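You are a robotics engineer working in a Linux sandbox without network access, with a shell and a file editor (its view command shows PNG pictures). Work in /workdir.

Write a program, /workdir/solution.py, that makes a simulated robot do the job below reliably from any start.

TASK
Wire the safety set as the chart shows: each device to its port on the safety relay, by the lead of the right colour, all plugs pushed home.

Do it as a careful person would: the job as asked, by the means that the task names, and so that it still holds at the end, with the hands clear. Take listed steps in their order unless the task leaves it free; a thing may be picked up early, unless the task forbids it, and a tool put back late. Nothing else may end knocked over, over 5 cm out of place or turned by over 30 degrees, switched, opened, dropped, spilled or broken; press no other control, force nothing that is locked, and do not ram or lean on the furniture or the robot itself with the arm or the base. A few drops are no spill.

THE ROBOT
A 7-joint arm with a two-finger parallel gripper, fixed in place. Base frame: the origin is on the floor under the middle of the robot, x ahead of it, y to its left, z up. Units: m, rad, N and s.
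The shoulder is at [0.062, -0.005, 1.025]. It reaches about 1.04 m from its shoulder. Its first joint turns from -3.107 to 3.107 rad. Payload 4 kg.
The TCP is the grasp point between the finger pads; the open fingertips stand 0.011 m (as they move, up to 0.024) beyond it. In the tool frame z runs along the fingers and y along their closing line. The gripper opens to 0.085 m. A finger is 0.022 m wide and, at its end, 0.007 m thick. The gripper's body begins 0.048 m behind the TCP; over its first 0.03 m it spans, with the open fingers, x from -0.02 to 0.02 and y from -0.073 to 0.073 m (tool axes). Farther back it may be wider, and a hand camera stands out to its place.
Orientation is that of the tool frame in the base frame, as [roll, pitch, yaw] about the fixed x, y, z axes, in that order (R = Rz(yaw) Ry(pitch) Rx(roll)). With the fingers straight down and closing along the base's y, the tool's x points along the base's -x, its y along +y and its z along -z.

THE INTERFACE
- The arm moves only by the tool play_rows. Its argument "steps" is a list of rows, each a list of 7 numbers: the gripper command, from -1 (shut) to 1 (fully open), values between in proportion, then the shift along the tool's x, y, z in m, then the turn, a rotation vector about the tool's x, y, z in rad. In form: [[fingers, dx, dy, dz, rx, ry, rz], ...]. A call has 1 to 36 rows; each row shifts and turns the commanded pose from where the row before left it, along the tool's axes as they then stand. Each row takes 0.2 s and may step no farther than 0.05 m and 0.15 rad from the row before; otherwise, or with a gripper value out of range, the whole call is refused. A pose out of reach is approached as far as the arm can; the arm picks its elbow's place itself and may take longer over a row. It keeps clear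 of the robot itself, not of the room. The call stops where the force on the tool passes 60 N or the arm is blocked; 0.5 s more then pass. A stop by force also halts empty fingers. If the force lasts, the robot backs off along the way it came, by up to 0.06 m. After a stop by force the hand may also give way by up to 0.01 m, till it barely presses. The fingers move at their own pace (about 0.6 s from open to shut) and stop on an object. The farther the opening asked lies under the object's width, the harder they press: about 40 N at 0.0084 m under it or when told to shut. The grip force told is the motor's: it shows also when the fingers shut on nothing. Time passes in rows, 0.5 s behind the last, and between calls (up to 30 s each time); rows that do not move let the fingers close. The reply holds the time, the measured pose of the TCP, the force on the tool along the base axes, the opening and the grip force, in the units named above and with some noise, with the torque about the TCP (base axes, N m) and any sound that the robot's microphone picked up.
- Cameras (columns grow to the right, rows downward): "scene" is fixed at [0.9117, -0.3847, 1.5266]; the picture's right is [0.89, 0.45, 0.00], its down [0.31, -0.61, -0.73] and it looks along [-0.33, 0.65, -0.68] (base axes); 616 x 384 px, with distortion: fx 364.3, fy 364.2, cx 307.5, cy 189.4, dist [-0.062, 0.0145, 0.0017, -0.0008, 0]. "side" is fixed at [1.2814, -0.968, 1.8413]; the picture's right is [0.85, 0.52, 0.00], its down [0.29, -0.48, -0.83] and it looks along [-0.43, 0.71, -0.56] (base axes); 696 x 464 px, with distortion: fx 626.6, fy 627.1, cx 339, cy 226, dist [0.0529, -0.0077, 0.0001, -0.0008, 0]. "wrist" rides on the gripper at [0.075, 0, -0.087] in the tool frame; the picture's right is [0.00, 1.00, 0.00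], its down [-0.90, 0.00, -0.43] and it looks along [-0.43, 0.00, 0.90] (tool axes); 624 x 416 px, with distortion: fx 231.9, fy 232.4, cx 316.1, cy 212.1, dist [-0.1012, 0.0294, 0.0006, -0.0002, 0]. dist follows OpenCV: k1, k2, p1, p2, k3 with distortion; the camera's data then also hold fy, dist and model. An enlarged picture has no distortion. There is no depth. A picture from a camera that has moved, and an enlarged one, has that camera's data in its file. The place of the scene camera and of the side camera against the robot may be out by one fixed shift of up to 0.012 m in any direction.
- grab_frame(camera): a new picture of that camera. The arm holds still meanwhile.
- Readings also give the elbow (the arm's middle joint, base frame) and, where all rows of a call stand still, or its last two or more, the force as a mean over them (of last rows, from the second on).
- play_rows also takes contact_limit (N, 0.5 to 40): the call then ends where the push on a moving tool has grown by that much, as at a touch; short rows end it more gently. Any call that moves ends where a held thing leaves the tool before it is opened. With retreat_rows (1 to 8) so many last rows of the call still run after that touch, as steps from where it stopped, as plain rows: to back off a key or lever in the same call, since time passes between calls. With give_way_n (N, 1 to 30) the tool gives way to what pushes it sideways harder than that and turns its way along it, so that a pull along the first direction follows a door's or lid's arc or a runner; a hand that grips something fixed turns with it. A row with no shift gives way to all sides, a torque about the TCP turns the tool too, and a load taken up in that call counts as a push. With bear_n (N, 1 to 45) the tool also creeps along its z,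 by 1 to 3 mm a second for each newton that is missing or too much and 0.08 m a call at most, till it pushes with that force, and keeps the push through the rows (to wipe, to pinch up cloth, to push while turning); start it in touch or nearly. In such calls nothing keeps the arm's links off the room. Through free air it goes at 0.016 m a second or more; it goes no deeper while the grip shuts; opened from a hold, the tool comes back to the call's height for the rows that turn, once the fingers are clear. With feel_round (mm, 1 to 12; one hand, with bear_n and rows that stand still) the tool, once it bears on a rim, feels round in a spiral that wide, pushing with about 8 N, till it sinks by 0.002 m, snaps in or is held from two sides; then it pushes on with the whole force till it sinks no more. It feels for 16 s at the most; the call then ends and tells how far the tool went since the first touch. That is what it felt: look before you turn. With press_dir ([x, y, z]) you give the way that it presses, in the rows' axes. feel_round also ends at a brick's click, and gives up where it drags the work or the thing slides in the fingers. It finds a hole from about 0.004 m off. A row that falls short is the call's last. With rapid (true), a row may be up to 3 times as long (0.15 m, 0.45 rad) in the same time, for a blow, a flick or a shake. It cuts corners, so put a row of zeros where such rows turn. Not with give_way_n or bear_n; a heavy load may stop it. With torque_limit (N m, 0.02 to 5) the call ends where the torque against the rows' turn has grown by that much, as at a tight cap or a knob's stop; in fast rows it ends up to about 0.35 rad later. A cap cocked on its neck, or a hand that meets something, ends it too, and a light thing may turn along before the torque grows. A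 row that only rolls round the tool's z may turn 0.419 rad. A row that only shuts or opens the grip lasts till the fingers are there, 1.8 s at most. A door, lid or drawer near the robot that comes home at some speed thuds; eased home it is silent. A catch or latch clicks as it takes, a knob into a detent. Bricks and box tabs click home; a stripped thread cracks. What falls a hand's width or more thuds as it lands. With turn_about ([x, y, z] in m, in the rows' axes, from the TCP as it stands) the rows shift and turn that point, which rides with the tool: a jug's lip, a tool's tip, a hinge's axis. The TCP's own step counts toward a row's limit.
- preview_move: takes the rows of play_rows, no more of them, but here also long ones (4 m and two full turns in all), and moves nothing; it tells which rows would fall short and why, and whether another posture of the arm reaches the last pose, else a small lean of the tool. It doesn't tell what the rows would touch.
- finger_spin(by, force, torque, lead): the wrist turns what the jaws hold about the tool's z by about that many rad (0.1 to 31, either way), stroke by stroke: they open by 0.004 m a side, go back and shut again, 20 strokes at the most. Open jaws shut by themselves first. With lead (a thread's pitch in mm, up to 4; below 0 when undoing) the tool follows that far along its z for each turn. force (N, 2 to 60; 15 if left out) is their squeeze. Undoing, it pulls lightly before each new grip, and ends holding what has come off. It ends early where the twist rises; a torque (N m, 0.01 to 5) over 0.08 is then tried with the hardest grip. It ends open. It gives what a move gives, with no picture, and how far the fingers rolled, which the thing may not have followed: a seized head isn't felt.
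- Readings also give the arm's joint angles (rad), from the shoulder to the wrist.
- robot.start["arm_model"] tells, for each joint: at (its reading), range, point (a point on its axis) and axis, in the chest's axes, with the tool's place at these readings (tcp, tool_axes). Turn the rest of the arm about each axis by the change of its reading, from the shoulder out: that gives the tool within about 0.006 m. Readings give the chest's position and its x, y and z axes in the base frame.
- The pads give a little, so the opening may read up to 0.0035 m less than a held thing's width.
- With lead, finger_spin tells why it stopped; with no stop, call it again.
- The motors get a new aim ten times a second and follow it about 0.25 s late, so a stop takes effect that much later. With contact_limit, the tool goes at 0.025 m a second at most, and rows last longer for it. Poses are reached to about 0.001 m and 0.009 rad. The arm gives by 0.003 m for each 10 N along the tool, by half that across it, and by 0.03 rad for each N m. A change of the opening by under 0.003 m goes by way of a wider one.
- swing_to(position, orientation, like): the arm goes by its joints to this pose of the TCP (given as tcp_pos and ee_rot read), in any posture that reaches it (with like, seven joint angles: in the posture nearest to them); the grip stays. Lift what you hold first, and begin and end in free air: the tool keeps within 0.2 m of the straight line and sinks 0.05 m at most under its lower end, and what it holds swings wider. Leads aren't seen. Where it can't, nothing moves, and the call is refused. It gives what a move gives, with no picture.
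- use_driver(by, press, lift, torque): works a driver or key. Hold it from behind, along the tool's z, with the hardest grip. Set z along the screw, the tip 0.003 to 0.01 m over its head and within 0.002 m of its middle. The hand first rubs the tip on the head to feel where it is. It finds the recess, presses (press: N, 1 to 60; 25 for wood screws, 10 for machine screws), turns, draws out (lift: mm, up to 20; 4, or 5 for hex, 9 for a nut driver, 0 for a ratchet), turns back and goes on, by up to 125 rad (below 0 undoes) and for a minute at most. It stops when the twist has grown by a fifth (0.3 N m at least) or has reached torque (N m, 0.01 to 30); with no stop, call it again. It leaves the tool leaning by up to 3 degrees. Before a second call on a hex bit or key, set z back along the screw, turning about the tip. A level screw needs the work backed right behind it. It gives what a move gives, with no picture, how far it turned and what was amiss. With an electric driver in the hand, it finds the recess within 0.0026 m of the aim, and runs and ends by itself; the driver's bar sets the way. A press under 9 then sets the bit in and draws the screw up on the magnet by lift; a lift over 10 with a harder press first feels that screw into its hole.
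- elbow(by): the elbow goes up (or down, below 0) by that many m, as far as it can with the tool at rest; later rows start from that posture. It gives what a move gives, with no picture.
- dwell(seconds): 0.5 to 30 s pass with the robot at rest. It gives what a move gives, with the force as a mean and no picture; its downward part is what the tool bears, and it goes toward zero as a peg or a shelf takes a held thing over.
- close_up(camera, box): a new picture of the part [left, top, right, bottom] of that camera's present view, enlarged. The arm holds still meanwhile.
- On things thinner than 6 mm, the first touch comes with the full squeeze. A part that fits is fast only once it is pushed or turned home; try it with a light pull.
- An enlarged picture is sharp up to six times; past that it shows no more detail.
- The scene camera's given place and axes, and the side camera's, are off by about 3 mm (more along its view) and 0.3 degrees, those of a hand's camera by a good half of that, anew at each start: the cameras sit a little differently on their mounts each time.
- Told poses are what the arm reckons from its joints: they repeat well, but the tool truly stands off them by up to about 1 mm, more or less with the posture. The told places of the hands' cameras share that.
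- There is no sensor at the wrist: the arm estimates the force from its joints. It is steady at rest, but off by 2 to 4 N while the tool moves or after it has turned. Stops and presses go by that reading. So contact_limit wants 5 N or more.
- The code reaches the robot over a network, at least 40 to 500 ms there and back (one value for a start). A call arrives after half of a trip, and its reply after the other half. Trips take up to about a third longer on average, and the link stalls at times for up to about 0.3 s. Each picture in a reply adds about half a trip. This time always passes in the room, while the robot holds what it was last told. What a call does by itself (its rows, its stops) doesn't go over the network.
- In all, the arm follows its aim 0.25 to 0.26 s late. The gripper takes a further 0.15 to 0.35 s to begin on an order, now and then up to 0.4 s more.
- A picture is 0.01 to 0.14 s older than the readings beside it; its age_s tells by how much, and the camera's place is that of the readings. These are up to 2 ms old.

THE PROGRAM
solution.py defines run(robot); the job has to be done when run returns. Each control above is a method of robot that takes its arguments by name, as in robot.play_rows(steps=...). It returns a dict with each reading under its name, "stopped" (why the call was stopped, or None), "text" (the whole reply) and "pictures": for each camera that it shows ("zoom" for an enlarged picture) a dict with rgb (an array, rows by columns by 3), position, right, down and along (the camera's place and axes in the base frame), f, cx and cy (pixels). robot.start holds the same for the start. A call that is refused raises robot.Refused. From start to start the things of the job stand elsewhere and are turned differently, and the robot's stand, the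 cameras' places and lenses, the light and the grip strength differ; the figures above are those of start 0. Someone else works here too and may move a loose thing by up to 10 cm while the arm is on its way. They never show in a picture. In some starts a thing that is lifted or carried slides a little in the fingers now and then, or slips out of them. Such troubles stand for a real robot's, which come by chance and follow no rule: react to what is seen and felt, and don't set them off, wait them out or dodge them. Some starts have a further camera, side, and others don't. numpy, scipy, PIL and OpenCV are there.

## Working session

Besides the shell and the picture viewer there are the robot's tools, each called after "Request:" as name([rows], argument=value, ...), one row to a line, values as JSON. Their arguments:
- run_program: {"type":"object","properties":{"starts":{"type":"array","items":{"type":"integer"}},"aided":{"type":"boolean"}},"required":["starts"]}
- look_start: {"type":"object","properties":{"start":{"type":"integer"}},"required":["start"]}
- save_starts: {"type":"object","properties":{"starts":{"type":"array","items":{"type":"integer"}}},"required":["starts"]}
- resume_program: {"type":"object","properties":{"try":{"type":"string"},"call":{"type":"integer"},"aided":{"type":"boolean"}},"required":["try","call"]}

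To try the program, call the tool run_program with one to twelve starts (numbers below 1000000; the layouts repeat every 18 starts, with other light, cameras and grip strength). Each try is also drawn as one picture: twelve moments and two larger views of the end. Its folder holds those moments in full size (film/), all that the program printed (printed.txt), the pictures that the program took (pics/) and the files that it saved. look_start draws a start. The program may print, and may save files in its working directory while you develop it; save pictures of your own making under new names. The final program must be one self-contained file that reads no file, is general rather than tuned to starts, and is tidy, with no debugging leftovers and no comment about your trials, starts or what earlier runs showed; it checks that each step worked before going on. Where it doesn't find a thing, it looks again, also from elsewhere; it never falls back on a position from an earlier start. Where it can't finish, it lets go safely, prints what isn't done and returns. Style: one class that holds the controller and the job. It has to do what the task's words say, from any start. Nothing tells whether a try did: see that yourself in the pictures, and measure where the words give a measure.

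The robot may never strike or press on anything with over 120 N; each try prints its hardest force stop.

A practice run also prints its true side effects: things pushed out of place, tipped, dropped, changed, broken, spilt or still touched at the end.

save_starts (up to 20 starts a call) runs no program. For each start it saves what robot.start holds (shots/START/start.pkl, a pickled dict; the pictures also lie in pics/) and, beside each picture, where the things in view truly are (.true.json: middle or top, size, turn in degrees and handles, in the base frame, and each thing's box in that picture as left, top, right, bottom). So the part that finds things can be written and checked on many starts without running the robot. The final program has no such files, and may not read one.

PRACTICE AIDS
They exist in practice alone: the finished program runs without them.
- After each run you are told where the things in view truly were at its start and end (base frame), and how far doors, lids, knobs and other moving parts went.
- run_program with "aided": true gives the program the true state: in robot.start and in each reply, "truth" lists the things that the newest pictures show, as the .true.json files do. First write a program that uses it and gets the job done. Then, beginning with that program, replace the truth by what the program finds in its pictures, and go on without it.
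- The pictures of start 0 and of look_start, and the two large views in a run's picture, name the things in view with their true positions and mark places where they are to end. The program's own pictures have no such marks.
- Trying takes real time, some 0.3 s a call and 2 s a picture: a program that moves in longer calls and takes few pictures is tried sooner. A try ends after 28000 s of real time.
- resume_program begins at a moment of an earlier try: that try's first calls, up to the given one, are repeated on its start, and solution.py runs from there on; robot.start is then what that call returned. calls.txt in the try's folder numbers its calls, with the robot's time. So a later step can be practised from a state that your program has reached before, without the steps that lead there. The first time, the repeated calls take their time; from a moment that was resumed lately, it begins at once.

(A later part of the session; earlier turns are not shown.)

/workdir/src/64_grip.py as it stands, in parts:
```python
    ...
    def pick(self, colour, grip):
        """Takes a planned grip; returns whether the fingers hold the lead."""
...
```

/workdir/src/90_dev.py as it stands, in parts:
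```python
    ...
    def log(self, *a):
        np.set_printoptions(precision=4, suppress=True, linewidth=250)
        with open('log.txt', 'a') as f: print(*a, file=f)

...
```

```bash
cd /workdir && cat > lg.py <<'E'
# compact log: python3 lg.py RUN START [t0 t1] [-v]
import sys,re
run,st=int(sys.argv[1]),int(sys.argv[2]); a=[x for x in sys.argv[3:] if x[0]!='-']; t0,t1=(float(a[0]),float(a[1])) if a else (0,1e9)
v='-v' in sys.argv; T='-t' in sys.argv; t=0; out=''
for l in open(f'runs/{run:03d}_start{st}/log.txt'):
    l=re.sub(r' +',' ',l.rstrip()).replace('np.float64','').replace('array','')
    m=re.match(r' \. \d+ ([\d.]+)',l)
    if m:
        t=float(m[1])
        if t0<=t<=t1:
            if v: out+='\n'+re.sub(r' J \[.*?\]| stops so far: \d+','',l)[:200]
            elif re.search('out of reach|blocked|left the|slip|thud|pop|force on',l): out+=' !!%d '%t+re.sub(r'.* J \[.*?\]| stops so far: \d+','',l)[:90]
        continue
    if not (t0<=t<=t1) or t<70: continue
    if l.startswith('STEP'): out+='\n%d %s:'%(t,l.split()[2])
    elif l.startswith('T '): out+=('\n   '+l if T else '')
    elif l.startswith('watch'): out+=(' slide#'+l.split()[1]+re.sub(r'[ (){}\']','',l[l.index('{'):]) if '{' in l else '')
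    elif l.startswith('pick'): p=l.replace('[',' ').replace(']',' ').split(); out+=' pick(%.2f,%.2f,%.1f o%s t%s%s)'%(float(p[3]),float(p[4]),float(p[6]),p[7][3:],p[8],' cable'+p[10] if float(p[10]) else '')
    elif l.startswith('grip'): out+='' if 'True' in l else ' NOGRIP'
    elif l.startswith(' fit'): out+=' #'+l.split()[1]+('' if float(l.split()[-1])>.8 else ' fit'+l.split()[-1])
    elif l.startswith(' held'):
        f=float(re.search(r'(\S+) socket',l)[1]); out+='' if f>.8 and not v else ' held#'+l[6:l.index(' socket')]
    elif l.startswith(' push'): p=l.split(); out+=' push'+p[4]+('' if p[5]=='True' else '(no snap)')
    elif l.startswith(' inspect'):
        p=l.replace('[',' ').replace(']',' ').split(); out+='' if float(p[-1])>.7 and abs(float(p[4]))<1.2 else ' insp#%s %s %s out%s fit%s'%(p[1],p[2],p[3],p[4],p[-1])
    elif l.startswith(('first','second','park','pull')): p=l.split(); out+=' '+p[0]+'('+' '.join(p[3:])+')'
    else: out+=' '+l.strip()[:100]
print(out)
E
python3 lg.py 22 20 -t | cut -c1-260
```

```text
 !!50  stopped in row 10: the force on the tool changed by as much as was asked; the commanded p rack 22 [ 0.4 0.8 -0. ] -0.0006 mount [-0.6 0.9 -0.5] [0.2 0.1 0.1 0. 0.2 0.2 0.2 0.1 0.1 0.1 0.2 0. [[0.0, 0.0, 0.77, 0.0, 0.0], [0.0, 0.0, 0.0, 0.0, 0.92], [1.0,
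   T 19 95.8 y0.18,-0.32 y0.19,-0.38 b-0.02,0.45 b-0.03,0.39 r0.17,0.36 r0.17,0.31 o-0.11,0.20 o-0.11,-0.19 g0.12,-0.46 g0.10,-0.51
133 orange: pick(-0.11,0.20,1.6 o28 t0.0) #32 first(-0.1 -0.21 1.0 0.0) push-0.8
   T 35 195.6 y0.18,-0.32 y0.19,-0.38 b-0.02,0.45 b-0.03,0.39 r0.17,0.36 r0.17,0.31 o-0.02,-0.21 o-0.26,-0.19 g0.12,-0.46 g0.10,-0.51
217 orange: NOGRIP pull(-0.21) !!237  heard: pop first(-0.12 0.0 -1.0 0.06) push-0.9
   T 46 271.8 y0.26,-0.32 y0.25,-0.38 b-0.02,0.45 b-0.03,0.39 r0.17,0.36 r0.17,0.31 o-0.02,-0.00 o-0.15,-0.31 g0.13,-0.46 g0.12,-0.51
292 orange: pick(-0.15,-0.31,-1.5 o28 t0.0) #55 second(-0.21) push-1.2
   T 58 335.6 y0.26,-0.32 y0.25,-0.38 b-0.02,0.45 b-0.03,0.39 r0.17,0.36 r0.17,0.31 o-0.02,-0.00 o-0.02,-0.21 g0.13,-0.46 g0.12,-0.51
355 red: pick(0.17,0.31,0.1 o28 t0.0) #67 first(-0.1 -0.142 1.0 0.0) push-0.8
   T 70 412.0 y0.26,-0.32 y0.25,-0.38 b-0.02,0.45 b-0.03,0.39 r-0.05,0.13 r-0.02,-0.14 o-0.02,-0.00 o-0.02,-0.21 g0.13,-0.46 g0.12,-0.51
427 red: NOGRIP pull(-0.142) !!448  heard: pop first(-0.1 -0.142 1.0 0.2) push-0.5
   T 79 482.5 y0.26,-0.32 y0.25,-0.38 b-0.02,0.45 b-0.03,0.39 r-0.02,0.07 r-0.02,-0.14 o-0.02,-0.00 o-0.02,-0.21 g0.13,-0.46 g0.12,-0.51
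498 red: NOGRIP pull(-0.142) !!519  heard: pop first(-0.14 0.072 -1.0 0.39) push-1.0
   T 88 553.0 y0.26,-0.32 y0.25,-0.38 b-0.02,0.45 b-0.03,0.39 r-0.15,-0.25 r-0.02,0.07 o-0.02,-0.00 o-0.02,-0.21 g0.13,-0.46 g0.12,-0.51
567 red: pick(-0.15,-0.24,-1.7 o28 t0.0) #95 second(-0.142) push-0.5
   T 98 611.1 y0.26,-0.32 y0.25,-0.38 b-0.02,0.45 b-0.03,0.39 r-0.02,-0.14 r-0.02,0.07 o-0.02,-0.00 o-0.02,-0.21 g0.13,-0.46 g0.12,-0.51
625 blue: pick(-0.03,0.39,-0.0 o28 t0.0) #105 first(-0.1 -0.036 1.0 0.0) push-1.2
   T 108 678.4 y0.26,-0.32 y0.25,-0.38 b-0.03,0.18 b-0.02,-0.04 r-0.02,-0.14 r-0.02,0.07 o-0.02,-0.00 o-0.02,-0.21 g0.13,-0.46 g0.12,-0.51
684 blue: NOGRIP pull(-0.036) !!705  heard: pop first(-0.1 -0.036 1.0 0.2) push-1.0
   T 115 739.6 y0.26,-0.32 y0.25,-0.38 b-0.25,-0.01 b-0.02,-0.04 r-0.02,-0.14 r-0.02,0.07 o-0.02,-0.00 o-0.02,-0.21 g0.13,-0.46 g0.12,-0.51
745 blue: NOGRIP pull(-0.036) !!766  heard: pop first(-0.1 -0.036 1.0 0.4) push-1.3
   T 122 800.5 y0.26,-0.32 y0.25,-0.38 b-0.03,0.18 b-0.02,-0.04 r-0.02,-0.14 r-0.02,0.07 o-0.02,-0.00 o-0.02,-0.21 g0.13,-0.46 g0.12,-0.51
806 blue: NOGRIP pull(-0.036) !!826  heard: pop first(-0.1 -0.036 1.0 0.6) push-1.2 insp#128 blue -0.036 out1.2 fit1.0
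   T 129 860.2 y0.26,-0.32 y0.25,-0.38 b-0.03,0.14 b-0.02,-0.04 r-0.02,-0.14 r-0.02,0.07 o-0.02,-0.00 o-0.02,-0.21 g0.13,-0.46 g0.12,-0.51
866 yellow: pick(0.26,-0.32,-0.0 o28 t0.3) #134 first(-0.13 0.036 1.0 0.09) !!908  out of reach, approached as far as the arm can: row 5 (row 5: joint 1, 3, 5 at its end (1 park([-0.1 -0.52] 4.71 1.81) !!921  out of reach, approached as far as the arm can: row
   T 135 928.9 y-0.17,-0.17 y-0.10,-0.10 b-0.03,0.14 b-0.02,-0.04 r-0.02,-0.14 r-0.02,0.07 o-0.02,-0.00 o-0.02,-0.21 g0.13,-0.46 g0.12,-0.51 !!930  out of reach, approached as far as the arm can: row 2 (row 2: joint 1, 5 at its end (1 is !!935  out of reach, a
935 yellow: !!940  out of reach, approached as far as the arm can: row 6 (row 6: joint 1, 5 at its end (1 is pick(-0.19,-0.15,-2.6 o22 t0.0 cable-0.078) !!946  out of reach, approached as far as the arm can: row 4 (row 4: joint 1, 5 at its end (1 is
   T 142 946.7 y-0.25,-0.19 y-0.12,-0.11 b-0.03,0.14 b-0.02,-0.04 r-0.02,-0.14 r-0.02,0.07 o-0.02,-0.00 o-0.02,-0.21 g0.13,-0.46 g0.12,-0.51 !!948  out of reach, approached as far as the arm can: row 3 (row 3: joint 1, 5 at its end (1 is !!953  out of reach, a
953 yellow: !!957  out of reach, approached as far as the arm can: row 2 (row 2: joint 1, 5 at its end (1 is pick(-0.19,-0.15,-2.6 o22 t0.0 cable-0.078) !!963  out of reach, approached as far as the arm can: row 4 (row 4: joint 1, 5 at its end (1 is
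   T 149 963.0 y-0.25,-0.19 y-0.12,-0.11 b-0.03,0.14 b-0.02,-0.04 r-0.02,-0.14 r-0.02,0.07 o-0.02,-0.00 o-0.02,-0.21 g0.13,-0.46 g0.12,-0.51 !!965  out of reach, approached as far as the arm can: row 3 (row 3: joint 1, 5 at its end (1 is !!969  out of reach, a
969 green: !!974  out of reach, approached as far as the arm can: row 2 (row 2: joint 1, 5 at its end (1 is pick(0.13,-0.46,-0.5 o28 t0.2) !!979  out of reach, approached as far as the arm can: row 2 (row 2: joint 1, 5 at its end (1 is
   T 156 979.2 y-0.25,-0.19 y-0.12,-0.11 b-0.03,0.14 b-0.02,-0.04 r-0.02,-0.14 r-0.02,0.07 o-0.02,-0.00 o-0.02,-0.21 g0.13,-0.46 g0.12,-0.51 !!981  out of reach, approached as far as the arm can: row 2 (row 2: joint 1, 5 at its end (1 is !!985  out of reach, a
985 green: !!990  out of reach, approached as far as the arm can: row 2 (row 2: joint 1, 5 at its end (1 is pick(0.13,-0.46,-0.4 o28 t0.2) !!995  out of reach, approached as far as the arm can: row 2 (row 2: joint 1, 5 at its end (1 is
   T 163 995.0 y-0.25,-0.19 y-0.12,-0.11 b-0.03,0.14 b-0.02,-0.04 r-0.02,-0.14 r-0.02,0.07 o-0.02,-0.00 o-0.02,-0.21 g0.13,-0.46 g0.12,-0.51 !!996  out of reach, approached as far as the arm can: row 2 (row 2: joint 1, 5 at its end (1 is !!1001  out of reach, 
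1001 green: !!1005  out of reach, approached as far as the arm can: row 2 (row 2: joint 1, 5 at its end (1 is !!1012  out of reach, approached as far as the arm can: row 12 (row 12: joint 3, 5 at its end (1  !!1015  out of reach, approached as far as the arm c
   T 173 1021.4 y-0.25,-0.19 y-0.12,-0.11 b-0.03,0.14 b-0.02,-0.04 r-0.02,-0.14 r-0.02,0.07 o-0.02,-0.00 o-0.02,-0.21 g0.13,-0.46 g0.12,-0.51 !!1023  out of reach, approached as far as the arm can: row 2 (row 2: joint 1, 5 at its end (1 is !!1028  out of reach
1028 blue: !!1033  out of reach, approached as far as the arm can: row 5 (row 5: joint 3, 5 at its end (1 is NOGRIP pull(-0.036) !!1038  out of reach, approached as far as the arm can: row 3 (row 3: joint 1, 3, 5 at its end (1
   T 180 1040.4 y-0.25,-0.19 y-0.12,-0.11 b-0.03,0.14 b-0.02,-0.04 r-0.02,-0.14 r-0.02,0.07 o-0.02,-0.00 o-0.02,-0.21 g0.13,-0.46 g0.12,-0.51 !!1042  out of reach, approached as far as the arm can: row 3 (row 3: joint 1, 5 at its end (1 is !!1047  out of reach
1047 blue: !!1053  out of reach, approached as far as the arm can: row 5 (row 5: joint 1, 3, 5 at its end (1 NOGRIP pull(-0.036) !!1058  out of reach, approached as far as the arm can: row 3 (row 3: joint 1, 5 at its end (1 is
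   T 187 1059.9 y-0.25,-0.19 y-0.12,-0.11 b-0.03,0.14 b-0.02,-0.04 r-0.02,-0.14 r-0.02,0.07 o-0.02,-0.00 o-0.02,-0.21 g0.13,-0.46 g0.12,-0.51 !!1062  out of reach, approached as far as the arm can: row 3 (row 3: joint 1, 5 at its end (1 is !!1066  out of reach
1066 blue: !!1071  out of reach, approached as far as the arm can: row 2 (row 2: joint 1, 5 at its end (1 is NOGRIP pull(-0.036) !!1076  out of reach, approached as far as the arm can: row 2 (row 2: joint 1, 5 at its end (1 is
   T 194 1078.0 y-0.25,-0.19 y-0.12,-0.11 b-0.03,0.14 b-0.02,-0.04 r-0.02,-0.14 r-0.02,0.07 o-0.02,-0.00 o-0.02,-0.21 g0.13,-0.46 g0.12,-0.51 !!1079  out of reach, approached as far as the arm can: row 2 (row 2: joint 1, 5 at its end (1 is !!1084  out of reach
1084 yellow: !!1089  out of reach, approached as far as the arm can: row 2 (row 2: joint 1, 5 at its end (1 is pick(-0.18,-0.15,-2.5 o22 t0.0 cable-0.065) !!1094  out of reach, approached as far as the arm can: row 5 (row 5: joint 1, 5 at its end (1 is
   T 201 1094.7 y-0.25,-0.19 y-0.12,-0.11 b-0.03,0.14 b-0.02,-0.04 r-0.02,-0.14 r-0.02,0.07 o-0.02,-0.00 o-0.02,-0.21 g0.13,-0.46 g0.12,-0.51 !!1096  out of reach, approached as far as the arm can: row 2 (row 2: joint 1, 5 at its end (1 is !!1101  out of reach
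1101 yellow: !!1105  out of reach, approached as far as the arm can: row 3 (row 3: joint 1, 5 at its end (1 is pick(-0.18,-0.15,-2.5 o22 t0.0 cable-0.066) !!1111  out of reach, approached as far as the arm can: row 4 (row 4: joint 1, 5 at its end (1 is
   T 208 1111.3 y-0.25,-0.19 y-0.12,-0.11 b-0.03,0.14 b-0.02,-0.04 r-0.02,-0.14 r-0.02,0.07 o-0.02,-0.00 o-0.02,-0.21 g0.13,-0.46 g0.12,-0.51 !!1113  out of reach, approached as far as the arm can: row 2 (row 2: joint 1, 5 at its end (1 is !!1117  out of reach
1117 yellow: !!1122  out of reach, approached as far as the arm can: row 2 (row 2: joint 1, 5 at its end (1 is pick(-0.20,-0.16,-2.7 o22 t0.0 cable-0.094) !!1127  out of reach, approached as far as the arm can: row 4 (row 4: joint 1, 5 at its end (1 is
   T 215 1127.9 y-0.25,-0.19 y-0.12,-0.11 b-0.03,0.14 b-0.02,-0.04 r-0.02,-0.14 r-0.02,0.07 o-0.02,-0.00 o-0.02,-0.21 g0.13,-0.46 g0.12,-0.51 !!1129  out of reach, approached as far as the arm can: row 2 (row 2: joint 1, 5 at its end (1 is !!1134  out of reach
1134 green: !!1139  out of reach, approached as far as the arm can: row 2 (row 2: joint 1, 5 at its end (1 is !!1145  out of reach, approached as far as the arm can: row 9 (row 9: joint 3, 5 at its end (1 is !!1148  out of reach, approached as far as the arm c
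   T 225 1150.3 y-0.25,-0.19 y-0.12,-0.11 b-0.03,0.14 b-0.02,-0.04 r-0.02,-0.14 r-0.02,0.07 o-0.02,-0.00 o-0.02,-0.21 g0.13,-0.46 g0.12,-0.51 !!1153  out of reach, approached as far as the arm can: row 2 (row 2: joint 1, 5 at its end (1 is !!1158  out of reach
1158 green: !!1162  out of reach, approached as far as the arm can: row 2 (row 2: joint 1, 5 at its end (1 is NOGRIP
   T 232 1165.0 y-0.25,-0.19 y-0.12,-0.11 b-0.03,0.14 b-0.02,-0.04 r-0.02,-0.14 r-0.02,0.07 o-0.02,-0.00 o-0.02,-0.21 g0.13,-0.46 g0.12,-0.51 !!1168  out of reach, approached as far as the arm can: row 2 (row 2: joint 1, 5 at its end (1 is !!1172  out of reach
1172 green: !!1177  out of reach, approached as far as the arm can: row 2 (row 2: joint 1, 5 at its end (1 is NOGRIP
   T 239 1179.8 y-0.25,-0.19 y-0.12,-0.11 b-0.03,0.14 b-0.02,-0.04 r-0.02,-0.14 r-0.02,0.07 o-0.02,-0.00 o-0.02,-0.21 g0.13,-0.46 g0.12,-0.51 !!1183  out of reach, approached as far as the arm can: row 2 (row 2: joint 1, 5 at its end (1 is !!1188  out of reach
1188 blue: !!1194  out of reach, approached as far as the arm can: row 7 (row 7: joint 3, 5 at its end (1 is NOGRIP pull(-0.036) !!1198  out of reach, approached as far as the arm can: row 2 (row 2: joint 3, 5 at its end (1 is
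   T 246 1200.5 y-0.25,-0.19 y-0.12,-0.11 b-0.03,0.14 b-0.02,-0.04 r-0.02,-0.14 r-0.02,0.07 o-0.02,-0.00 o-0.02,-0.21 g0.13,-0.46 g0.12,-0.51 !!1202  out of reach, approached as far as the arm can: row 4 (row 4: joint 1, 5 at its end (1 is !!1207  out of reach
1207 blue: !!1212  out of reach, approached as far as the arm can: row 3 (row 3: joint 1, 5 at its end (1 is NOGRIP pull(-0.036) !!1217  out of reach, approached as far as the arm can: row 2 (row 2: joint 1, 5 at its end (1 is
   T 253 1218.9 y-0.25,-0.19 y-0.12,-0.11 b-0.03,0.14 b-0.02,-0.04 r-0.02,-0.14 r-0.02,0.07 o-0.02,-0.00 o-0.02,-0.21 g0.13,-0.46 g0.12,-0.51 !!1221  out of reach, approached as far as the arm can: row 3 (row 3: joint 1, 5 at its end (1 is !!1225  out of reach
1225 blue: !!1230  out of reach, approached as far as the arm can: row 5 (row 5: joint 1, 3, 5 at its end (1 NOGRIP pull(-0.036) !!1235  out of reach, approached as far as the arm can: row 2 (row 2: joint 1, 5 at its end (1 is
   T 260 1237.3 y-0.25,-0.19 y-0.12,-0.11 b-0.03,0.14 b-0.02,-0.04 r-0.02,-0.14 r-0.02,0.07 o-0.02,-0.00 o-0.02,-0.21 g0.13,-0.46 g0.12,-0.51 !!1239  out of reach, approached as far as the arm can: row 3 (row 3: joint 1, 5 at its end (1 is !!1244  out of reach
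1244 yellow: !!1249  out of reach, approached as far as the arm can: row 3 (row 3: joint 1, 5 at its end (1 is pick(-0.20,-0.16,-2.7 o22 t0.0 cable-0.092) !!1255  out of reach, approached as far as the arm can: row 7 (row 7: joint 1, 5 at its end (1 is
   T 267 1255.2 y-0.25,-0.19 y-0.12,-0.11 b-0.03,0.14 b-0.02,-0.04 r-0.02,-0.14 r-0.02,0.07 o-0.02,-0.00 o-0.02,-0.21 g0.13,-0.46 g0.12,-0.51 !!1257  out of reach, approached as far as the arm can: row 2 (row 2: joint 1, 5 at its end (1 is !!1261  out of reach
1261 yellow: !!1266  out of reach, approached as far as the arm can: row 2 (row 2: joint 1, 5 at its end (1 is pick(-0.22,-0.17,-2.7 o22 t0.0 cable-0.11) !!1272  out of reach, approached as far as the arm can: row 5 (row 5: joint 1, 5 at its end (1 is
   T 274 1272.0 y-0.25,-0.19 y-0.12,-0.11 b-0.03,0.14 b-0.02,-0.04 r-0.02,-0.14 r-0.02,0.07 o-0.02,-0.00 o-0.02,-0.21 g0.13,-0.46 g0.12,-0.51 !!1273  out of reach, approached as far as the arm can: row 2 (row 2: joint 1, 5 at its end (1 is !!1278  out of reach
1278 yellow: !!1282  out of reach, approached as far as the arm can: row 2 (row 2: joint 1, 5 at its end (1 is pick(-0.22,-0.17,-2.7 o22 t0.0 cable-0.111) !!1288  out of reach, approached as far as the arm can: row 4 (row 4: joint 1, 5 at its end (1 is
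   T 281 1288.4 y-0.25,-0.19 y-0.12,-0.11 b-0.03,0.14 b-0.02,-0.04 r-0.02,-0.14 r-0.02,0.07 o-0.02,-0.00 o-0.02,-0.21 g0.13,-0.46 g0.12,-0.51 !!1290  out of reach, approached as far as the arm can: row 3 (row 3: joint 1, 5 at its end (1 is !!1295  out of reach
1295 green: spot), self.reading["t"] ~~~~~~~~~~~~~~^^^^^^ File "solution.py", line 810, in look_over self.travel(pose) ~~~~~~~~~~~^^^^^^ File "solution.py", line 658, in travel return self.go(risen, above, target) ~~~~~~~^^^^^^^^^^^^^^^^^^^^^^ File "solution.p
```

View /workdir/runs/022_start25/film.png

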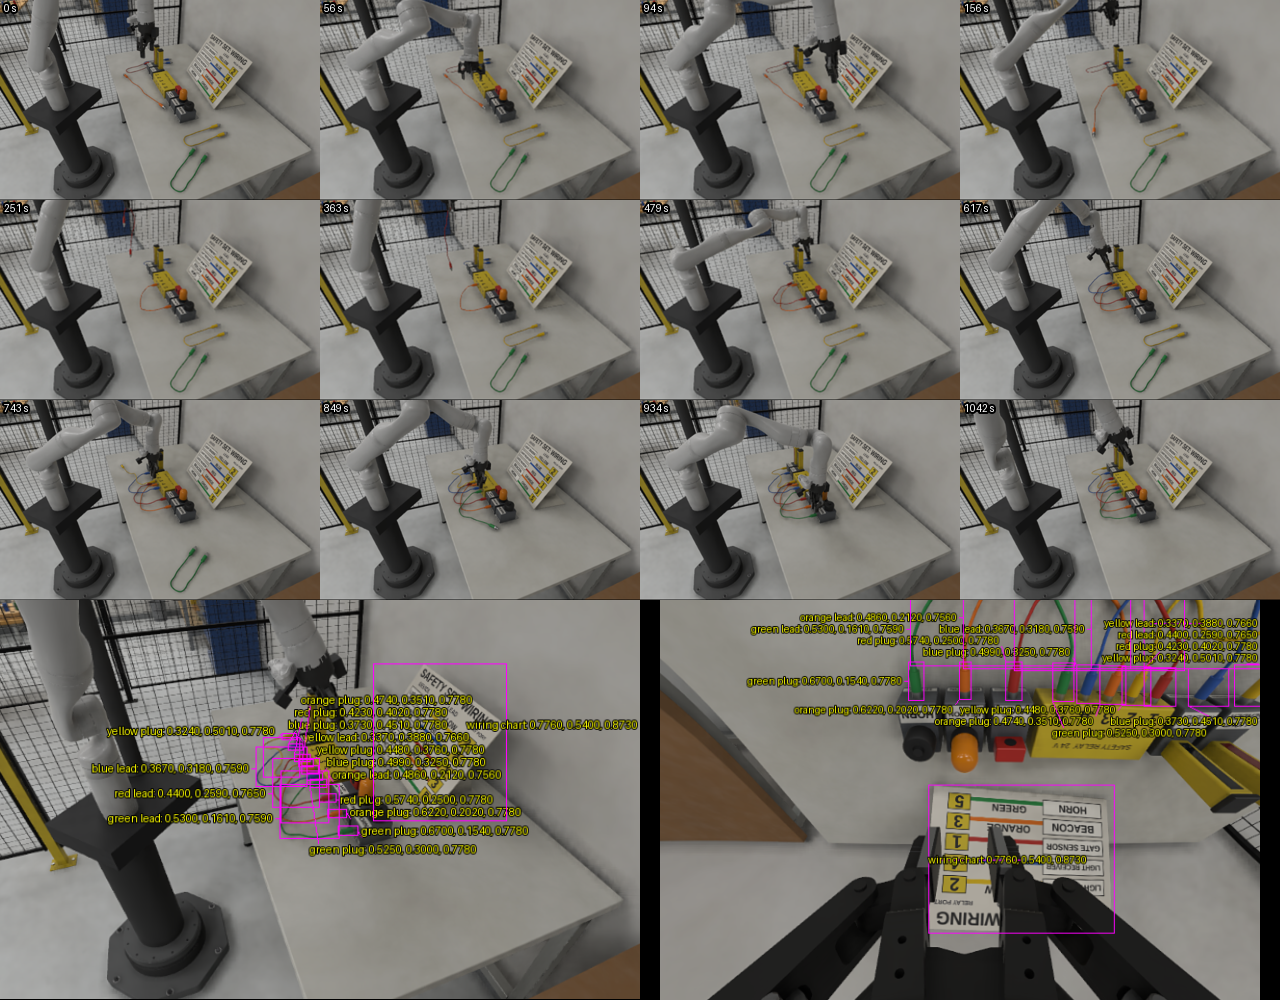

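```bash
cd /workdir && ls && wc -l src/*.py && cat src/00_head.py src/60_class.py
```

```text
__pycache__
base.py
build.sh
dev.py
dv.py
e1.py
ed.py
lg.py
mkexp.py
mont.py
pics
runs
shots
solution.py
src
start0
t1.py
t10.py
t11.py
t12.py
t13.py
t14.py
t15.py
t2.py
t3.py
t4.py
t5.py
t6.py
t7.py
t8.py
t9.py
   73 src/00_head.py
    8 src/05_dev.py
   95 src/10_geom.py
   58 src/20_rack.py
   84 src/30_chart.py
  191 src/40_leads.py
  174 src/60_class.py
   93 src/62_find.py
  184 src/64_grip.py
  225 src/66_wire.py
   33 src/90_dev.py
   26 src/95_job.py
 1244 total
"""Wires the safety set as its chart shows.

The program finds the rack of devices, reads the chart, and then takes the leads one by one:
it grips a plug, lays the lead out in front of the rack, pushes the plug into its relay port,
and does the same with the other plug at the device.

Most places are in the rack's frame: the origin is on the table under the relay's middle port,
x points into the rack, y along it to the left and z up. Lengths are in metres.
"""
from collections import Counter, namedtuple

import cv2
import numpy as np
from scipy import ndimage
from scipy.optimize import least_squares, linear_sum_assignment, minimize
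from scipy.spatial.transform import Rotation

# The rack: sockets along its face, and its parts as boxes (x0, x1, y0, y1, top).
PORT_Y = (0.072, 0.036, 0.0, -0.036, -0.072)
DEVICE_Y = (0.212, 0.142, -0.142, -0.210, -0.278)
SOCKET_Z = 0.038
RELAY_LENGTH, RELAY_DEPTH, RACK_TOP = 0.200, 0.094, 0.058
RACK_BOXES = ((0.0, 0.094, -0.100, 0.100, 0.060), (0.0, 0.084, -0.308, 0.242, 0.060),
              (-0.006, 0.100, -0.316, 0.250, 0.004),
              (0.050, 0.080, 0.126, 0.158, 0.182), (0.050, 0.080, 0.196, 0.228, 0.182),
              (0.046, 0.080, -0.164, -0.120, 0.092), (0.040, 0.080, -0.230, -0.190, 0.122),
              (0.035, 0.084, -0.303, -0.253, 0.097))
BENCH = (-0.24, 0.39, -0.655, 0.585)
USUAL_BENCH_HEIGHT = 0.75
LANDING_X, LAID_LENGTH, LEAD_DROP, ARCH_DEPTH = -0.10, 0.32, 0.40, 0.16
LAYING_PATH = ((0.0, 0.98), (0.10, 0.95), (0.25, 0.90), (0.42, 0.82), (0.75, 0.62), (0.92, 0.42))
SEARCH_SPOTS = ((0.0, 0.40), (0.0, -0.44), (-0.12, 0.0), (0.17, 0.22), (0.14, -0.26), (0.12, 0.0))

# The chart: a leaning board with a row for each device (name, coloured bar, port number).
CHART_LEAN, CHART_WIDTH, CHART_HEIGHT = np.radians(60), 0.42, 0.305
CHART_ROWS = (0.207, 0.163, 0.118, 0.074, 0.030)
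CHART_NAME, CHART_BAR, CHART_NUMBER = (-0.205, -0.036), (-0.030, 0.118), (0.128, 0.179)

# A plug, measured forwards from the middle of its coloured body, and its cable.
PLUG_RADIUS, NUT_RADIUS, PIN_RADIUS, CABLE_RADIUS = 0.0075, 0.0080, 0.0039, 0.0021
PLUG_Z, BOOT_RADII = 0.0078, (0.0043, 0.00345)
BOOT_END, BODY_END, NUT_END, PIN_END = -0.0245, 0.0135, 0.0226, 0.0336

# The arm, and the hand as boxes in the tool frame (x0, x1, half width, whether it widens with the opening, z0, z1).
UPPER_ARM, FOREARM, TOOL_LENGTH = 0.4208, 0.3144, 0.3095
WRIST_REACH = (0.262, 0.726)
WRIST_BEND = 1.88
ROLL_MIDDLE, ROLL_RANGE = 0.45, 2.6
FINGERTIP, PAD_HALF_WIDTH, FINGER_THICKNESS = 0.024, 0.011, 0.007
HAND_BOXES = ((-0.011, 0.011, 0.007, True, -0.013, 0.024), (-0.007, 0.007, 0.0135, True, -0.020, 0.0175),
              (-0.014, 0.014, 0.029, True, -0.040, -0.017), (-0.019, 0.019, 0.056, False, -0.050, -0.022),
              (-0.020, 0.020, 0.068, False, -0.100, -0.050), (-0.052, 0.040, 0.038, False, -0.130, -0.075),
              (0.040, 0.097, 0.046, False, -0.130, -0.084), (-0.048, 0.076, 0.048, False, -0.200, -0.130),
              (-0.048, 0.048, 0.048, False, -0.340, -0.200))

# Finger openings, and heights of the TCP.
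FULL_OPENING, CATCHING_OPENING, PLUG_OPENING, CABLE_OPENING, SOCKET_OPENING = 0.085, 0.038, 0.028, 0.022, 0.022
HOLD_DEPTH, LOW_Z, SAFE_Z, HANG_Z = 0.017, 0.095, 0.31, 0.45
SWING_ROWS = 6

# Seconds from a look over the bench, and from a close look, till the fingers have shut.
REACH_TIME, GRIP_TIME = 9.0, 4.5
MOST_STEPS = 40

HUES = {"red": (340, 10), "orange": (10, 34), "yellow": (34, 70), "green": (95, 175), "blue": (195, 250)}
UP = np.array([0.0, 0.0, 1.0])

# A grip on a plug or a stretch of cable, with the fingers swung along it (tilt) and across it (roll).
# The nearest plug lies ahead of it by tail. Once taken, it holds the part at a depth beyond the TCP.
Grip = namedtuple("Grip", "part opening tilt roll tail")
Hold = namedtuple("Hold", "depth tilt tail")


class Wiring:
    """The robot's controller and the wiring job."""

    def __init__(self, robot):
        self.robot = robot
        self.start = self.reading = robot.start
        self.origin, self.axes = np.zeros(3), np.eye(3)
        self.opening = FULL_OPENING
        self.gains = {name: white_balance(p["rgb"]) for name, p in robot.start["pictures"].items()}
        self.lens = robot.start["pictures"]["wrist"]
        position, axes = self.tool()
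        self.mount = (axes.T @ (self.lens["position"] - position),
                      np.array([self.lens[k] for k in ("right", "down", "along")]) @ axes)
        self.mount_error = np.zeros(3)
        self.face_views = {}
        self.chart = None
        self.sockets = {}
        self.seated = {}
        self.maps, self.in_sight, self.speeds = {}, {}, {}
        self.hold = Hold(HOLD_DEPTH, 0.0, 0.0)
        self.last_pick = np.zeros(2)
        self.bad_grips = []
        self.landings, self.setbacks = Counter(), Counter()

    # ------------------------------------------------------------ frames and pictures

    def tool(self):
        """The tool's place and axes as last read."""
        axes = Rotation.from_euler("xyz", self.reading["ee_rot"]).as_matrix()
        return (self.reading["tcp_pos"] - self.origin) @ self.axes, self.axes.T @ axes

    def shoulder(self):
        start = self.start
        return (np.add(start["chest position"], [*start["arm_model"]["point"][0][:2], 0]) - self.origin) @ self.axes

    def distance(self, place):
        """How far out from the shoulder a place is."""
        return np.linalg.norm(np.asarray(place)[:2] - self.shoulder()[:2])

    def shift_frame(self, shift, turn=0.0):
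        """Moves the working frame's origin to shift and turns the frame about the vertical."""
        self.origin, self.axes = self.origin + self.axes @ shift, self.axes @ turn_z(turn)

    def view(self, picture, camera):
        """A picture with balanced colours and its camera's place in the working frame."""
        view = {k: picture[k] for k in ("f", "fy", "cx", "cy", "dist") if k in picture}
        view["rgb"] = np.asarray(picture["rgb"], np.float32) * (self.gains[camera] / 255).astype(np.float32)
        view["eye"] = (picture["position"] - self.origin) @ self.axes
        view["axes"] = np.array([picture[k] for k in ("right", "down", "along")]) @ self.axes
        if camera == "wrist":
            view["tool_axes"] = self.tool()[1]
            view["eye"] += view["tool_axes"] @ self.mount_error
            view["tool"], view["opening"] = self.tool(), self.reading["finger_gap"]  # DEV
        self.dump(view)  # DEV
        return view

    def look(self, camera="wrist"):
        return self.view(self.robot.grab_frame(camera=camera)["pictures"][camera], camera)

    def look_closely(self, points):
        """An enlarged hand-camera picture that holds the points."""
        position, axes = self.tool()
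        now = dict(self.lens, eye=position + axes @ (self.mount[0] + self.mount_error), axes=self.mount[1] @ axes.T)
        size = np.array(self.lens["rgb"].shape[1::-1])
        pixels = np.clip(np.nan_to_num(project(now, points)), 0, size)
        low, high = pixels.min(0), pixels.max(0)
        span = size * np.clip(((high - low) / size).max(), 1 / 6, 0.95)
        corner = np.clip((low + high - span) / 2, 0, size - span)
        box = [int(v) for v in (*corner, *(corner + span))]
        return self.view(self.robot.close_up(camera="wrist", box=box)["pictures"]["zoom"], "wrist")

    # ------------------------------------------------------------ motion

    def bearing(self, position):
        offset = np.asarray(position)[:2] - self.shoulder()[:2]
        return np.arctan2(offset[1], offset[0])

    def pose(self, position, yaw, tilt=0.0):
        """A tool pose (x, y, z, yaw, swing along x and y), its yaw counted within the last joint's range."""
        middle = self.bearing(position) + ROLL_MIDDLE
        return np.array([*position, middle + wrap(yaw - middle), *tilt * heading(yaw)[:2]])

    def present_pose(self):
        position, axes = self.tool()
        swing = axes[:2, 2] / np.sinc(np.arccos(np.clip(-axes[2, 2], -1, 1)) / np.pi)
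        upright = tool_axes(0, *swing).T @ axes
        return self.pose(position, np.arctan2(upright[0, 1], upright[1, 1])) + [0, 0, 0, 0, *swing]

    def reaches(self, pose):
        """Whether the elbow and the wrist can bend as this pose needs."""
        fingers = tool_axes(*pose[3:])[:, 2]
        span = pose[:3] - TOOL_LENGTH * fingers - self.shoulder()
        length = np.linalg.norm(span)
        if not WRIST_REACH[0] < length < WRIST_REACH[1] or abs(pose[3] - self.bearing(pose) - ROLL_MIDDLE) > ROLL_RANGE + 0.01:
            return False
        corner = np.arccos((FOREARM ** 2 + length ** 2 - UPPER_ARM ** 2) / (2 * FOREARM * length))
        forearm = heading(np.arctan2(span[1], span[0]), np.arcsin(span[2] / length) - 0.85 * corner)
        return forearm @ fingers > np.cos(WRIST_BEND)

    def leaned(self, pose):
        """The pose, with the hand turned and the fingertips swung out or in as little as it takes to reach it."""
        bearing, pose = self.bearing(pose), pose.copy()
        pose[3] = np.clip(pose[3], bearing + ROLL_MIDDLE - ROLL_RANGE, bearing + ROLL_MIDDLE + ROLL_RANGE)
        outwards = np.array([0, 0, 0, 0, *heading(bearing)[:2]])
        options = (pose + side * lean * outwards for lean in np.arange(0, 1.2, 0.02) for side in (1, -1))
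        return next(filter(self.reaches, options), pose)

    def play(self, poses, still=1, **options):
        """Runs through (position, axes) poses in rows of lawful length; returns whether the last one was reached."""
        fingers = float(np.clip(2 * self.opening / FULL_OPENING - 1, -1, 1))
        rows, (position, axes) = [], self.tool()
        for next_position, next_axes in poses:
            shift, turn = next_position - position, Rotation.from_matrix(axes.T @ next_axes).as_rotvec()
            count = int(max(np.linalg.norm(shift) / 0.048, np.linalg.norm(turn) / 0.145)) + 1
            for _ in range(count):
                rows.append([fingers, *(shift @ axes / count).tolist(), *(turn / count).tolist()])
                axes = axes @ Rotation.from_rotvec(turn / count).as_matrix()
            position = next_position
        rows += [[fingers, 0, 0, 0, 0, 0, 0]] * still
        for first in range(0, len(rows), 36):
            self.reading = self.robot.play_rows(steps=rows[first:first + 36], **options)
            self.trace(position if first + 36 >= len(rows) else None)  # DEV
            if self.reading["stopped"] or "out of reach" in self.reading["text"]:
                return False
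        return True

    def go(self, *targets, step=0.04, gently=False, **options):
        """Moves through poses in straight lines, leaning the tool where the arm needs that.

        Gently, the path is averaged over one swing of a hanging lead, which then stays calm.
        """
        path = self.present_pose()[None]
        for target in map(self.leaned, targets):
            change = target - path[-1]
            count = int(max(np.linalg.norm(change[:3]), 0.3 * np.linalg.norm(change[3:])) / step) + 1
            path = np.vstack([path, np.linspace(path[-1], target, count + 1)[1:]])
        if gently:
            path = np.pad(path, ((SWING_ROWS - 1,), (0,)), "edge")
            path = np.lib.stride_tricks.sliding_window_view(path, SWING_ROWS, 0).mean(2)
        return self.play([(pose[:3], tool_axes(*pose[3:])) for pose in map(self.leaned, path[1:])], **options)

    def slide(self, shift, **options):
        return self.go(self.present_pose() + [*shift, 0, 0, 0], **options)

    def travel(self, target):
        """Rises to the safe height, goes across to above the target, and comes down to it."""
        here = self.present_pose()
        risen, above = (pose + [0, 0, max(0.0, SAFE_Z - pose[2]), 0, 0, 0] for pose in (here, target))
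        return self.go(risen, above, target)

    def set_fingers(self, opening):
        self.opening = opening
        self.play([], still=4)

    def arm_pose(self, joints):
        """The tool's place and axes in the base frame at the given joint angles."""
        model = self.start["arm_model"]
        rotation, shift = np.eye(3), np.array(self.start["chest position"])
        for point, axis, change in zip(np.array(model["point"]), np.array(model["axis"]), np.subtract(joints, model["at"])):
            turn = Rotation.from_rotvec(axis * change).as_matrix()
            rotation, shift = rotation @ turn, shift + rotation @ (point - turn @ point)
        return rotation @ model["tcp"] + shift, rotation @ np.array(model["tool_axes"]).T

    def flip_wrist(self, bearing):
        """Turns the wrist over, so that the last joint is mid-range when the camera is on the robot's side."""
        for wrist in ([0.55, 0.25, 2.6], [0.55 - np.pi, -0.25, 2.6 - np.pi]):
            joints = [bearing - 0.6, 0.1, -0.7, 1.85, *wrist]
            position, axes = self.arm_pose(joints)
            self.reading = self.robot.swing_to(position=position.tolist(), like=joints,
                                               orientation=Rotation.from_matrix(axes).as_euler("xyz").tolist())
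            self.trace()  # DEV
        position = self.tool()[0]
        self.play([(position, tool_axes(*self.pose(position, self.bearing(position), 0.8)[3:]))])
```

```bash
cd /workdir && cat src/64_grip.py
```

```text
    # ------------------------------------------------------------ keeping track of the leads

    def solids(self):
        """The corners of everything that stands on the bench."""
        plugs = [(BOOT_END - NUT_END, 0, y - NUT_RADIUS, y + NUT_RADIUS, SOCKET_Z + NUT_RADIUS) for y in self.seated]
        return [box_corners(box) for box in (*RACK_BOXES, *plugs)] + ([] if self.chart is None else [chart_corners(self.chart)])

    def filled(self, colour):
        return [y for y in self.sockets[colour] if y in self.seated]

    def is_home(self, y):
        return self.seated.get(y, 1.0) < 0.002

    def place(self, colour):
        """Where a lead was last seen or put."""
        return middle_of(self.maps[colour]) if colour in self.maps else np.array(SEARCH_SPOTS[0])

    def note(self, colour, corners):
        """Notes the area in which a lead should now be lying."""
        self.maps[colour] = blank_map()
        fill(self.maps[colour], np.clip(np.asarray(corners)[:, :2], BENCH[::2], np.subtract(BENCH[1::2], 0.001)))

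    def nearness(self, colour):
        return nearness_map(self.maps[other] for other in self.maps if other != colour)

    def look_over(self, spot):
        """Surveys the leads from above a spot of the bench, or from as near to it as the arm reaches."""
        yaw, foot = self.bearing(spot), np.array([*spot[:2], SAFE_Z])
        for back in np.arange(0.06, 0.6, 0.02):
            tilt = max(0.0, np.arctan2(back, 0.38) - 0.2)
            pose = self.pose(foot - (back - 0.075 * np.cos(tilt) - 0.087 * np.sin(tilt)) * heading(yaw), yaw, tilt)
            if self.reaches(pose):
                break
        self.travel(pose)
        return self.survey(spot)

    def survey(self, spot):
        """Maps the leads from where the hand is; keeps and returns the maps of those sought at the spot or seen whole."""
        self.in_sight, self.speeds, kept = lead_maps(self.look(), self.solids()), {}, {}
        for colour, lead_map in self.in_sight.items():
            sought = colour not in self.maps or np.linalg.norm(self.place(colour) - spot) < 0.1
            if lead_map.sum() > 400 if sought else lead_map.sum() > 2500 and np.linalg.norm(middle_of(lead_map) - spot) < 0.3:
                self.maps[colour] = kept[colour] = lead_map
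        return kept

    def watch(self, spot):
        """Surveys twice from above a spot, to tell which of the loose leads are sliding and how fast."""
        before, then = self.look_over(spot), self.reading["t"]
        self.reading = self.robot.dwell(seconds=0.5)
        self.survey(spot)
        for colour in before:
            if colour in self.sockets and not self.filled(colour) and self.in_sight[colour].sum() > 400:
                shift = shift_between(before[colour], self.in_sight[colour])
                if np.linalg.norm(shift) > 0.0025:
                    self.speeds[colour] = shift / (self.reading["t"] - then)
        self.log('watch', self.dumps, self.reading["t"], np.round(spot, 2), list(before), self.speeds or '')  # DEV
        return list(before)

    def sliding_lead(self):
        """Checks on the loose leads, first where the hand last took hold; returns one that is sliding away, if any."""
        unchecked = [colour for colour in self.sockets if not self.filled(colour)]
        while unchecked:
            unchecked.sort(key=lambda colour: np.linalg.norm(self.place(colour) - self.last_pick))
            seen = self.watch(self.place(unchecked[0]))
            unchecked = [colour for colour in unchecked[1:] if colour not in seen]
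            if self.speeds:
                return max(self.speeds, key=lambda colour: self.distance(self.place(colour) + 30 * self.speeds[colour]))
        return None

    def find_lead(self, colour):
        """Brings a lead into sight, from a new side after each setback; returns whether it was found."""
        aside = min(self.setbacks[colour], 2) * 0.04 * heading(2.4 * self.setbacks[colour])[:2]
        if colour in self.speeds or colour in self.watch(self.place(colour) + aside):
            return True
        self.maps.pop(colour, None)
        return any(colour in self.look_over(spot) for spot in SEARCH_SPOTS) and colour in self.watch(self.place(colour))

    # ------------------------------------------------------------ gripping a lead

    def grip_pose(self, grip):
        """The tool pose that takes the grip's part with the fingertips just above the bench."""
        part = grip.part
        pose = self.pose(part[:3], part[3], grip.tilt) + [0, 0, 0, 0, *grip.roll * heading(part[3] + np.pi / 2)[:2]]
        axes = tool_axes(*pose[3:])
        overhang = np.abs(axes[2, :2]) @ [PAD_HALF_WIDTH, grip.opening / 2 + FINGER_THICKNESS]
        pose[:3] -= max(HOLD_DEPTH, FINGERTIP + (0.95 * part[2] - overhang) / axes[2, 2]) * axes[:, 2]
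        return pose

    def fits(self, grip, heights):
        """Whether the arm reaches the grip, with the hand clear of all that stands on the bench on its way down."""
        pose = self.grip_pose(grip)
        if not self.reaches(pose):
            return False
        hand, way = hand_points(grip.opening), np.linspace(pose, self.leaned(pose + [0, 0, SAFE_Z - pose[2], 0, 0, 0]), 9)[:5]
        return all(np.all(points[:, 2] > map_at(heights, points) - 0.002) for points in (at[:3] + hand @ tool_axes(*at[3:]).T for at in way))

    def best_grip(self, options, margins):
        """The cheapest of the (cost, grip) options that fits and hasn't failed twice; or None."""
        for margin in margins:
            heights = height_map(self.solids(), margin)
            for _, grip in sorted(options, key=lambda option: option[0]):
                if sum(np.linalg.norm(grip.part[:2] - bad) < 0.012 for bad in self.bad_grips) < 2 and self.fits(grip, heights):
                    return grip
        return None

    def plug_grip(self, own, others):
        """A grip that holds a plug ready for its socket: upright, roomy and near the robot if it can be."""
        options = []
        for plug in find_plugs(own):
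            width = bare_width(own, others, plug)
            opening = min(PLUG_OPENING, width - 2 * FINGER_THICKNESS - 0.002)
            cost = 0.2 * self.distance(plug) - 5 * min(width, 0.06)
            options += [(cost + tilt + 2 * abs(roll), Grip(plug, opening, tilt, roll, 0.0))
                        for tilt in (0.0, 0.1, 0.2, 0.3, 0.4) for roll in (0.0, 0.12, -0.12)
                        if opening > 0.020 and tilt + abs(roll) < 0.45]
        return self.best_grip(options, [0.007])

    def cable_grip(self, own, others, widest):
        """A grip on the cable: upright, roomy and near a plug if it can be."""
        plugs, options = find_plugs(own), []
        for stretch in find_cable(own):
            width = bare_width(own, others, stretch)
            opening = min(widest, width - 2 * FINGER_THICKNESS - 0.006)
            to_plug = min((plug[:2] - stretch[:2] for plug in plugs), key=np.linalg.norm, default=0.12 * heading(stretch[3])[:2])
            tail = np.copysign(min(np.linalg.norm(to_plug), 0.19), to_plug @ heading(stretch[3])[:2])
            options += [(abs(abs(tail) - 0.075) - 2 * min(width, 0.06) + 0.3 * abs(tilt) + 0.2 * abs(skew),
                         Grip(stretch + [0, 0, 0, turn + skew, 0], opening, tilt, 0.0, tail * np.cos(turn)))
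                        for tilt in (0.0, 0.15, -0.15, 0.3, -0.3, 0.45, -0.45, 0.6, -0.6, 0.8, -0.8, -1.0)
                        for turn in (0.0, np.pi) for skew in (0.0, 0.35, -0.35)
                        if opening > 0.014 + 0.01 * abs(skew) and abs(tail) > 0.045]
        return self.best_grip(options, [0.018, 0.007])

    def find_grip(self, colour):
        """A grip on a plug; or, on a loose lead that slides or offers no plug, one on its cable; or None."""
        if not self.find_lead(colour):
            return None
        own = moved(self.in_sight[colour], REACH_TIME * self.speeds.get(colour, 0))
        others = clutter_map(moved(self.in_sight[other], REACH_TIME * self.speeds.get(other, 0)) for other in HUES if other != colour)
        if colour in self.speeds:
            return self.cable_grip(own, others, CATCHING_OPENING) or self.cable_grip(own, others, CABLE_OPENING)
        return self.plug_grip(own, others) or (None if self.filled(colour) else self.cable_grip(own, others, CABLE_OPENING))

    def sight_part(self, colour, grip):
        """Where the grip's part will be when the fingers shut, by a look from close by; or None."""
        part, slide = grip.part, GRIP_TIME * self.speeds.get(colour, np.zeros(2))
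        view = self.look_closely(part[:3] - [*slide, 0] + (0.06 if grip.tail else 0.045) * np.array([heading(angle) for angle in range(6)]))
        found = (find_cable if grip.tail else find_plugs)(moved(lead_maps(view, self.solids())[colour], slide))
        seen = min(found, key=lambda seen: np.linalg.norm(seen[:2] - part[:2]), default=None)
        if seen is None or np.linalg.norm(seen[:2] - part[:2]) > (0.025 if grip.tail else 0.012):
            self.log('  not there', self.dumps, seen)  # DEV
            return None
        if grip.tail:
            return np.array([*seen[:3], part[3] + np.clip(wrap(2 * (seen[3] - part[3])) / 2, -0.05, 0.05), 0.0])
        seen, fit = fit_plug(view, colour, seen, np.array([0.005, 0.005, 0.005, 0.1, 0.1]))
        self.log('  fit', self.dumps, seen, round(fit, 2))  # DEV
        if fit < 0.5 or abs(wrap(seen[3] - part[3])) > 0.4:
            return None
        return np.array([*(seen[:2] - 0.0005 * heading(seen[3])[:2]), max(seen[2] - 0.001, PLUG_Z), *seen[3:]])

    def pick(self, colour, grip):
        """Takes a planned grip; returns whether the fingers hold the lead."""
        self.log('pick', self.reading["t"], colour, grip.part[:4], *np.round(grip[1:], 3))  # DEV
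        self.opening, self.last_pick = grip.opening, grip.part[:2]
        self.bad_grips.append(grip.part[:2])
        seen = self.sight_part(colour, grip) if self.travel(self.grip_pose(grip) + [0, 0, 0.04, 0, 0, 0]) else None
        if seen is None:
            return False
        pose = self.grip_pose(grip._replace(part=seen))
        self.hold = Hold(np.linalg.norm(pose[:3] - seen[:3]), 0.0 if grip.tail else grip.tilt, grip.tail)
        if self.go(pose + [0, 0, 0.018, 0, 0, 0]) and self.go(pose, step=0.005, contact_limit=10):
            self.set_fingers(0.0)
            if self.holds_plug() or grip.tail and self.holds_any():
                return True
        self.log('  missed')  # DEV
        self.set_fingers(grip.opening)
        self.slide([0, 0, 0.05])
        return False

    def holds_plug(self):
        return not self.hold.tail and 0.0125 < self.reading["finger_gap"] < 0.018

    def holds_any(self):
        return self.opening == 0.0 and 0.0012 < self.reading["finger_gap"] < 0.018
```

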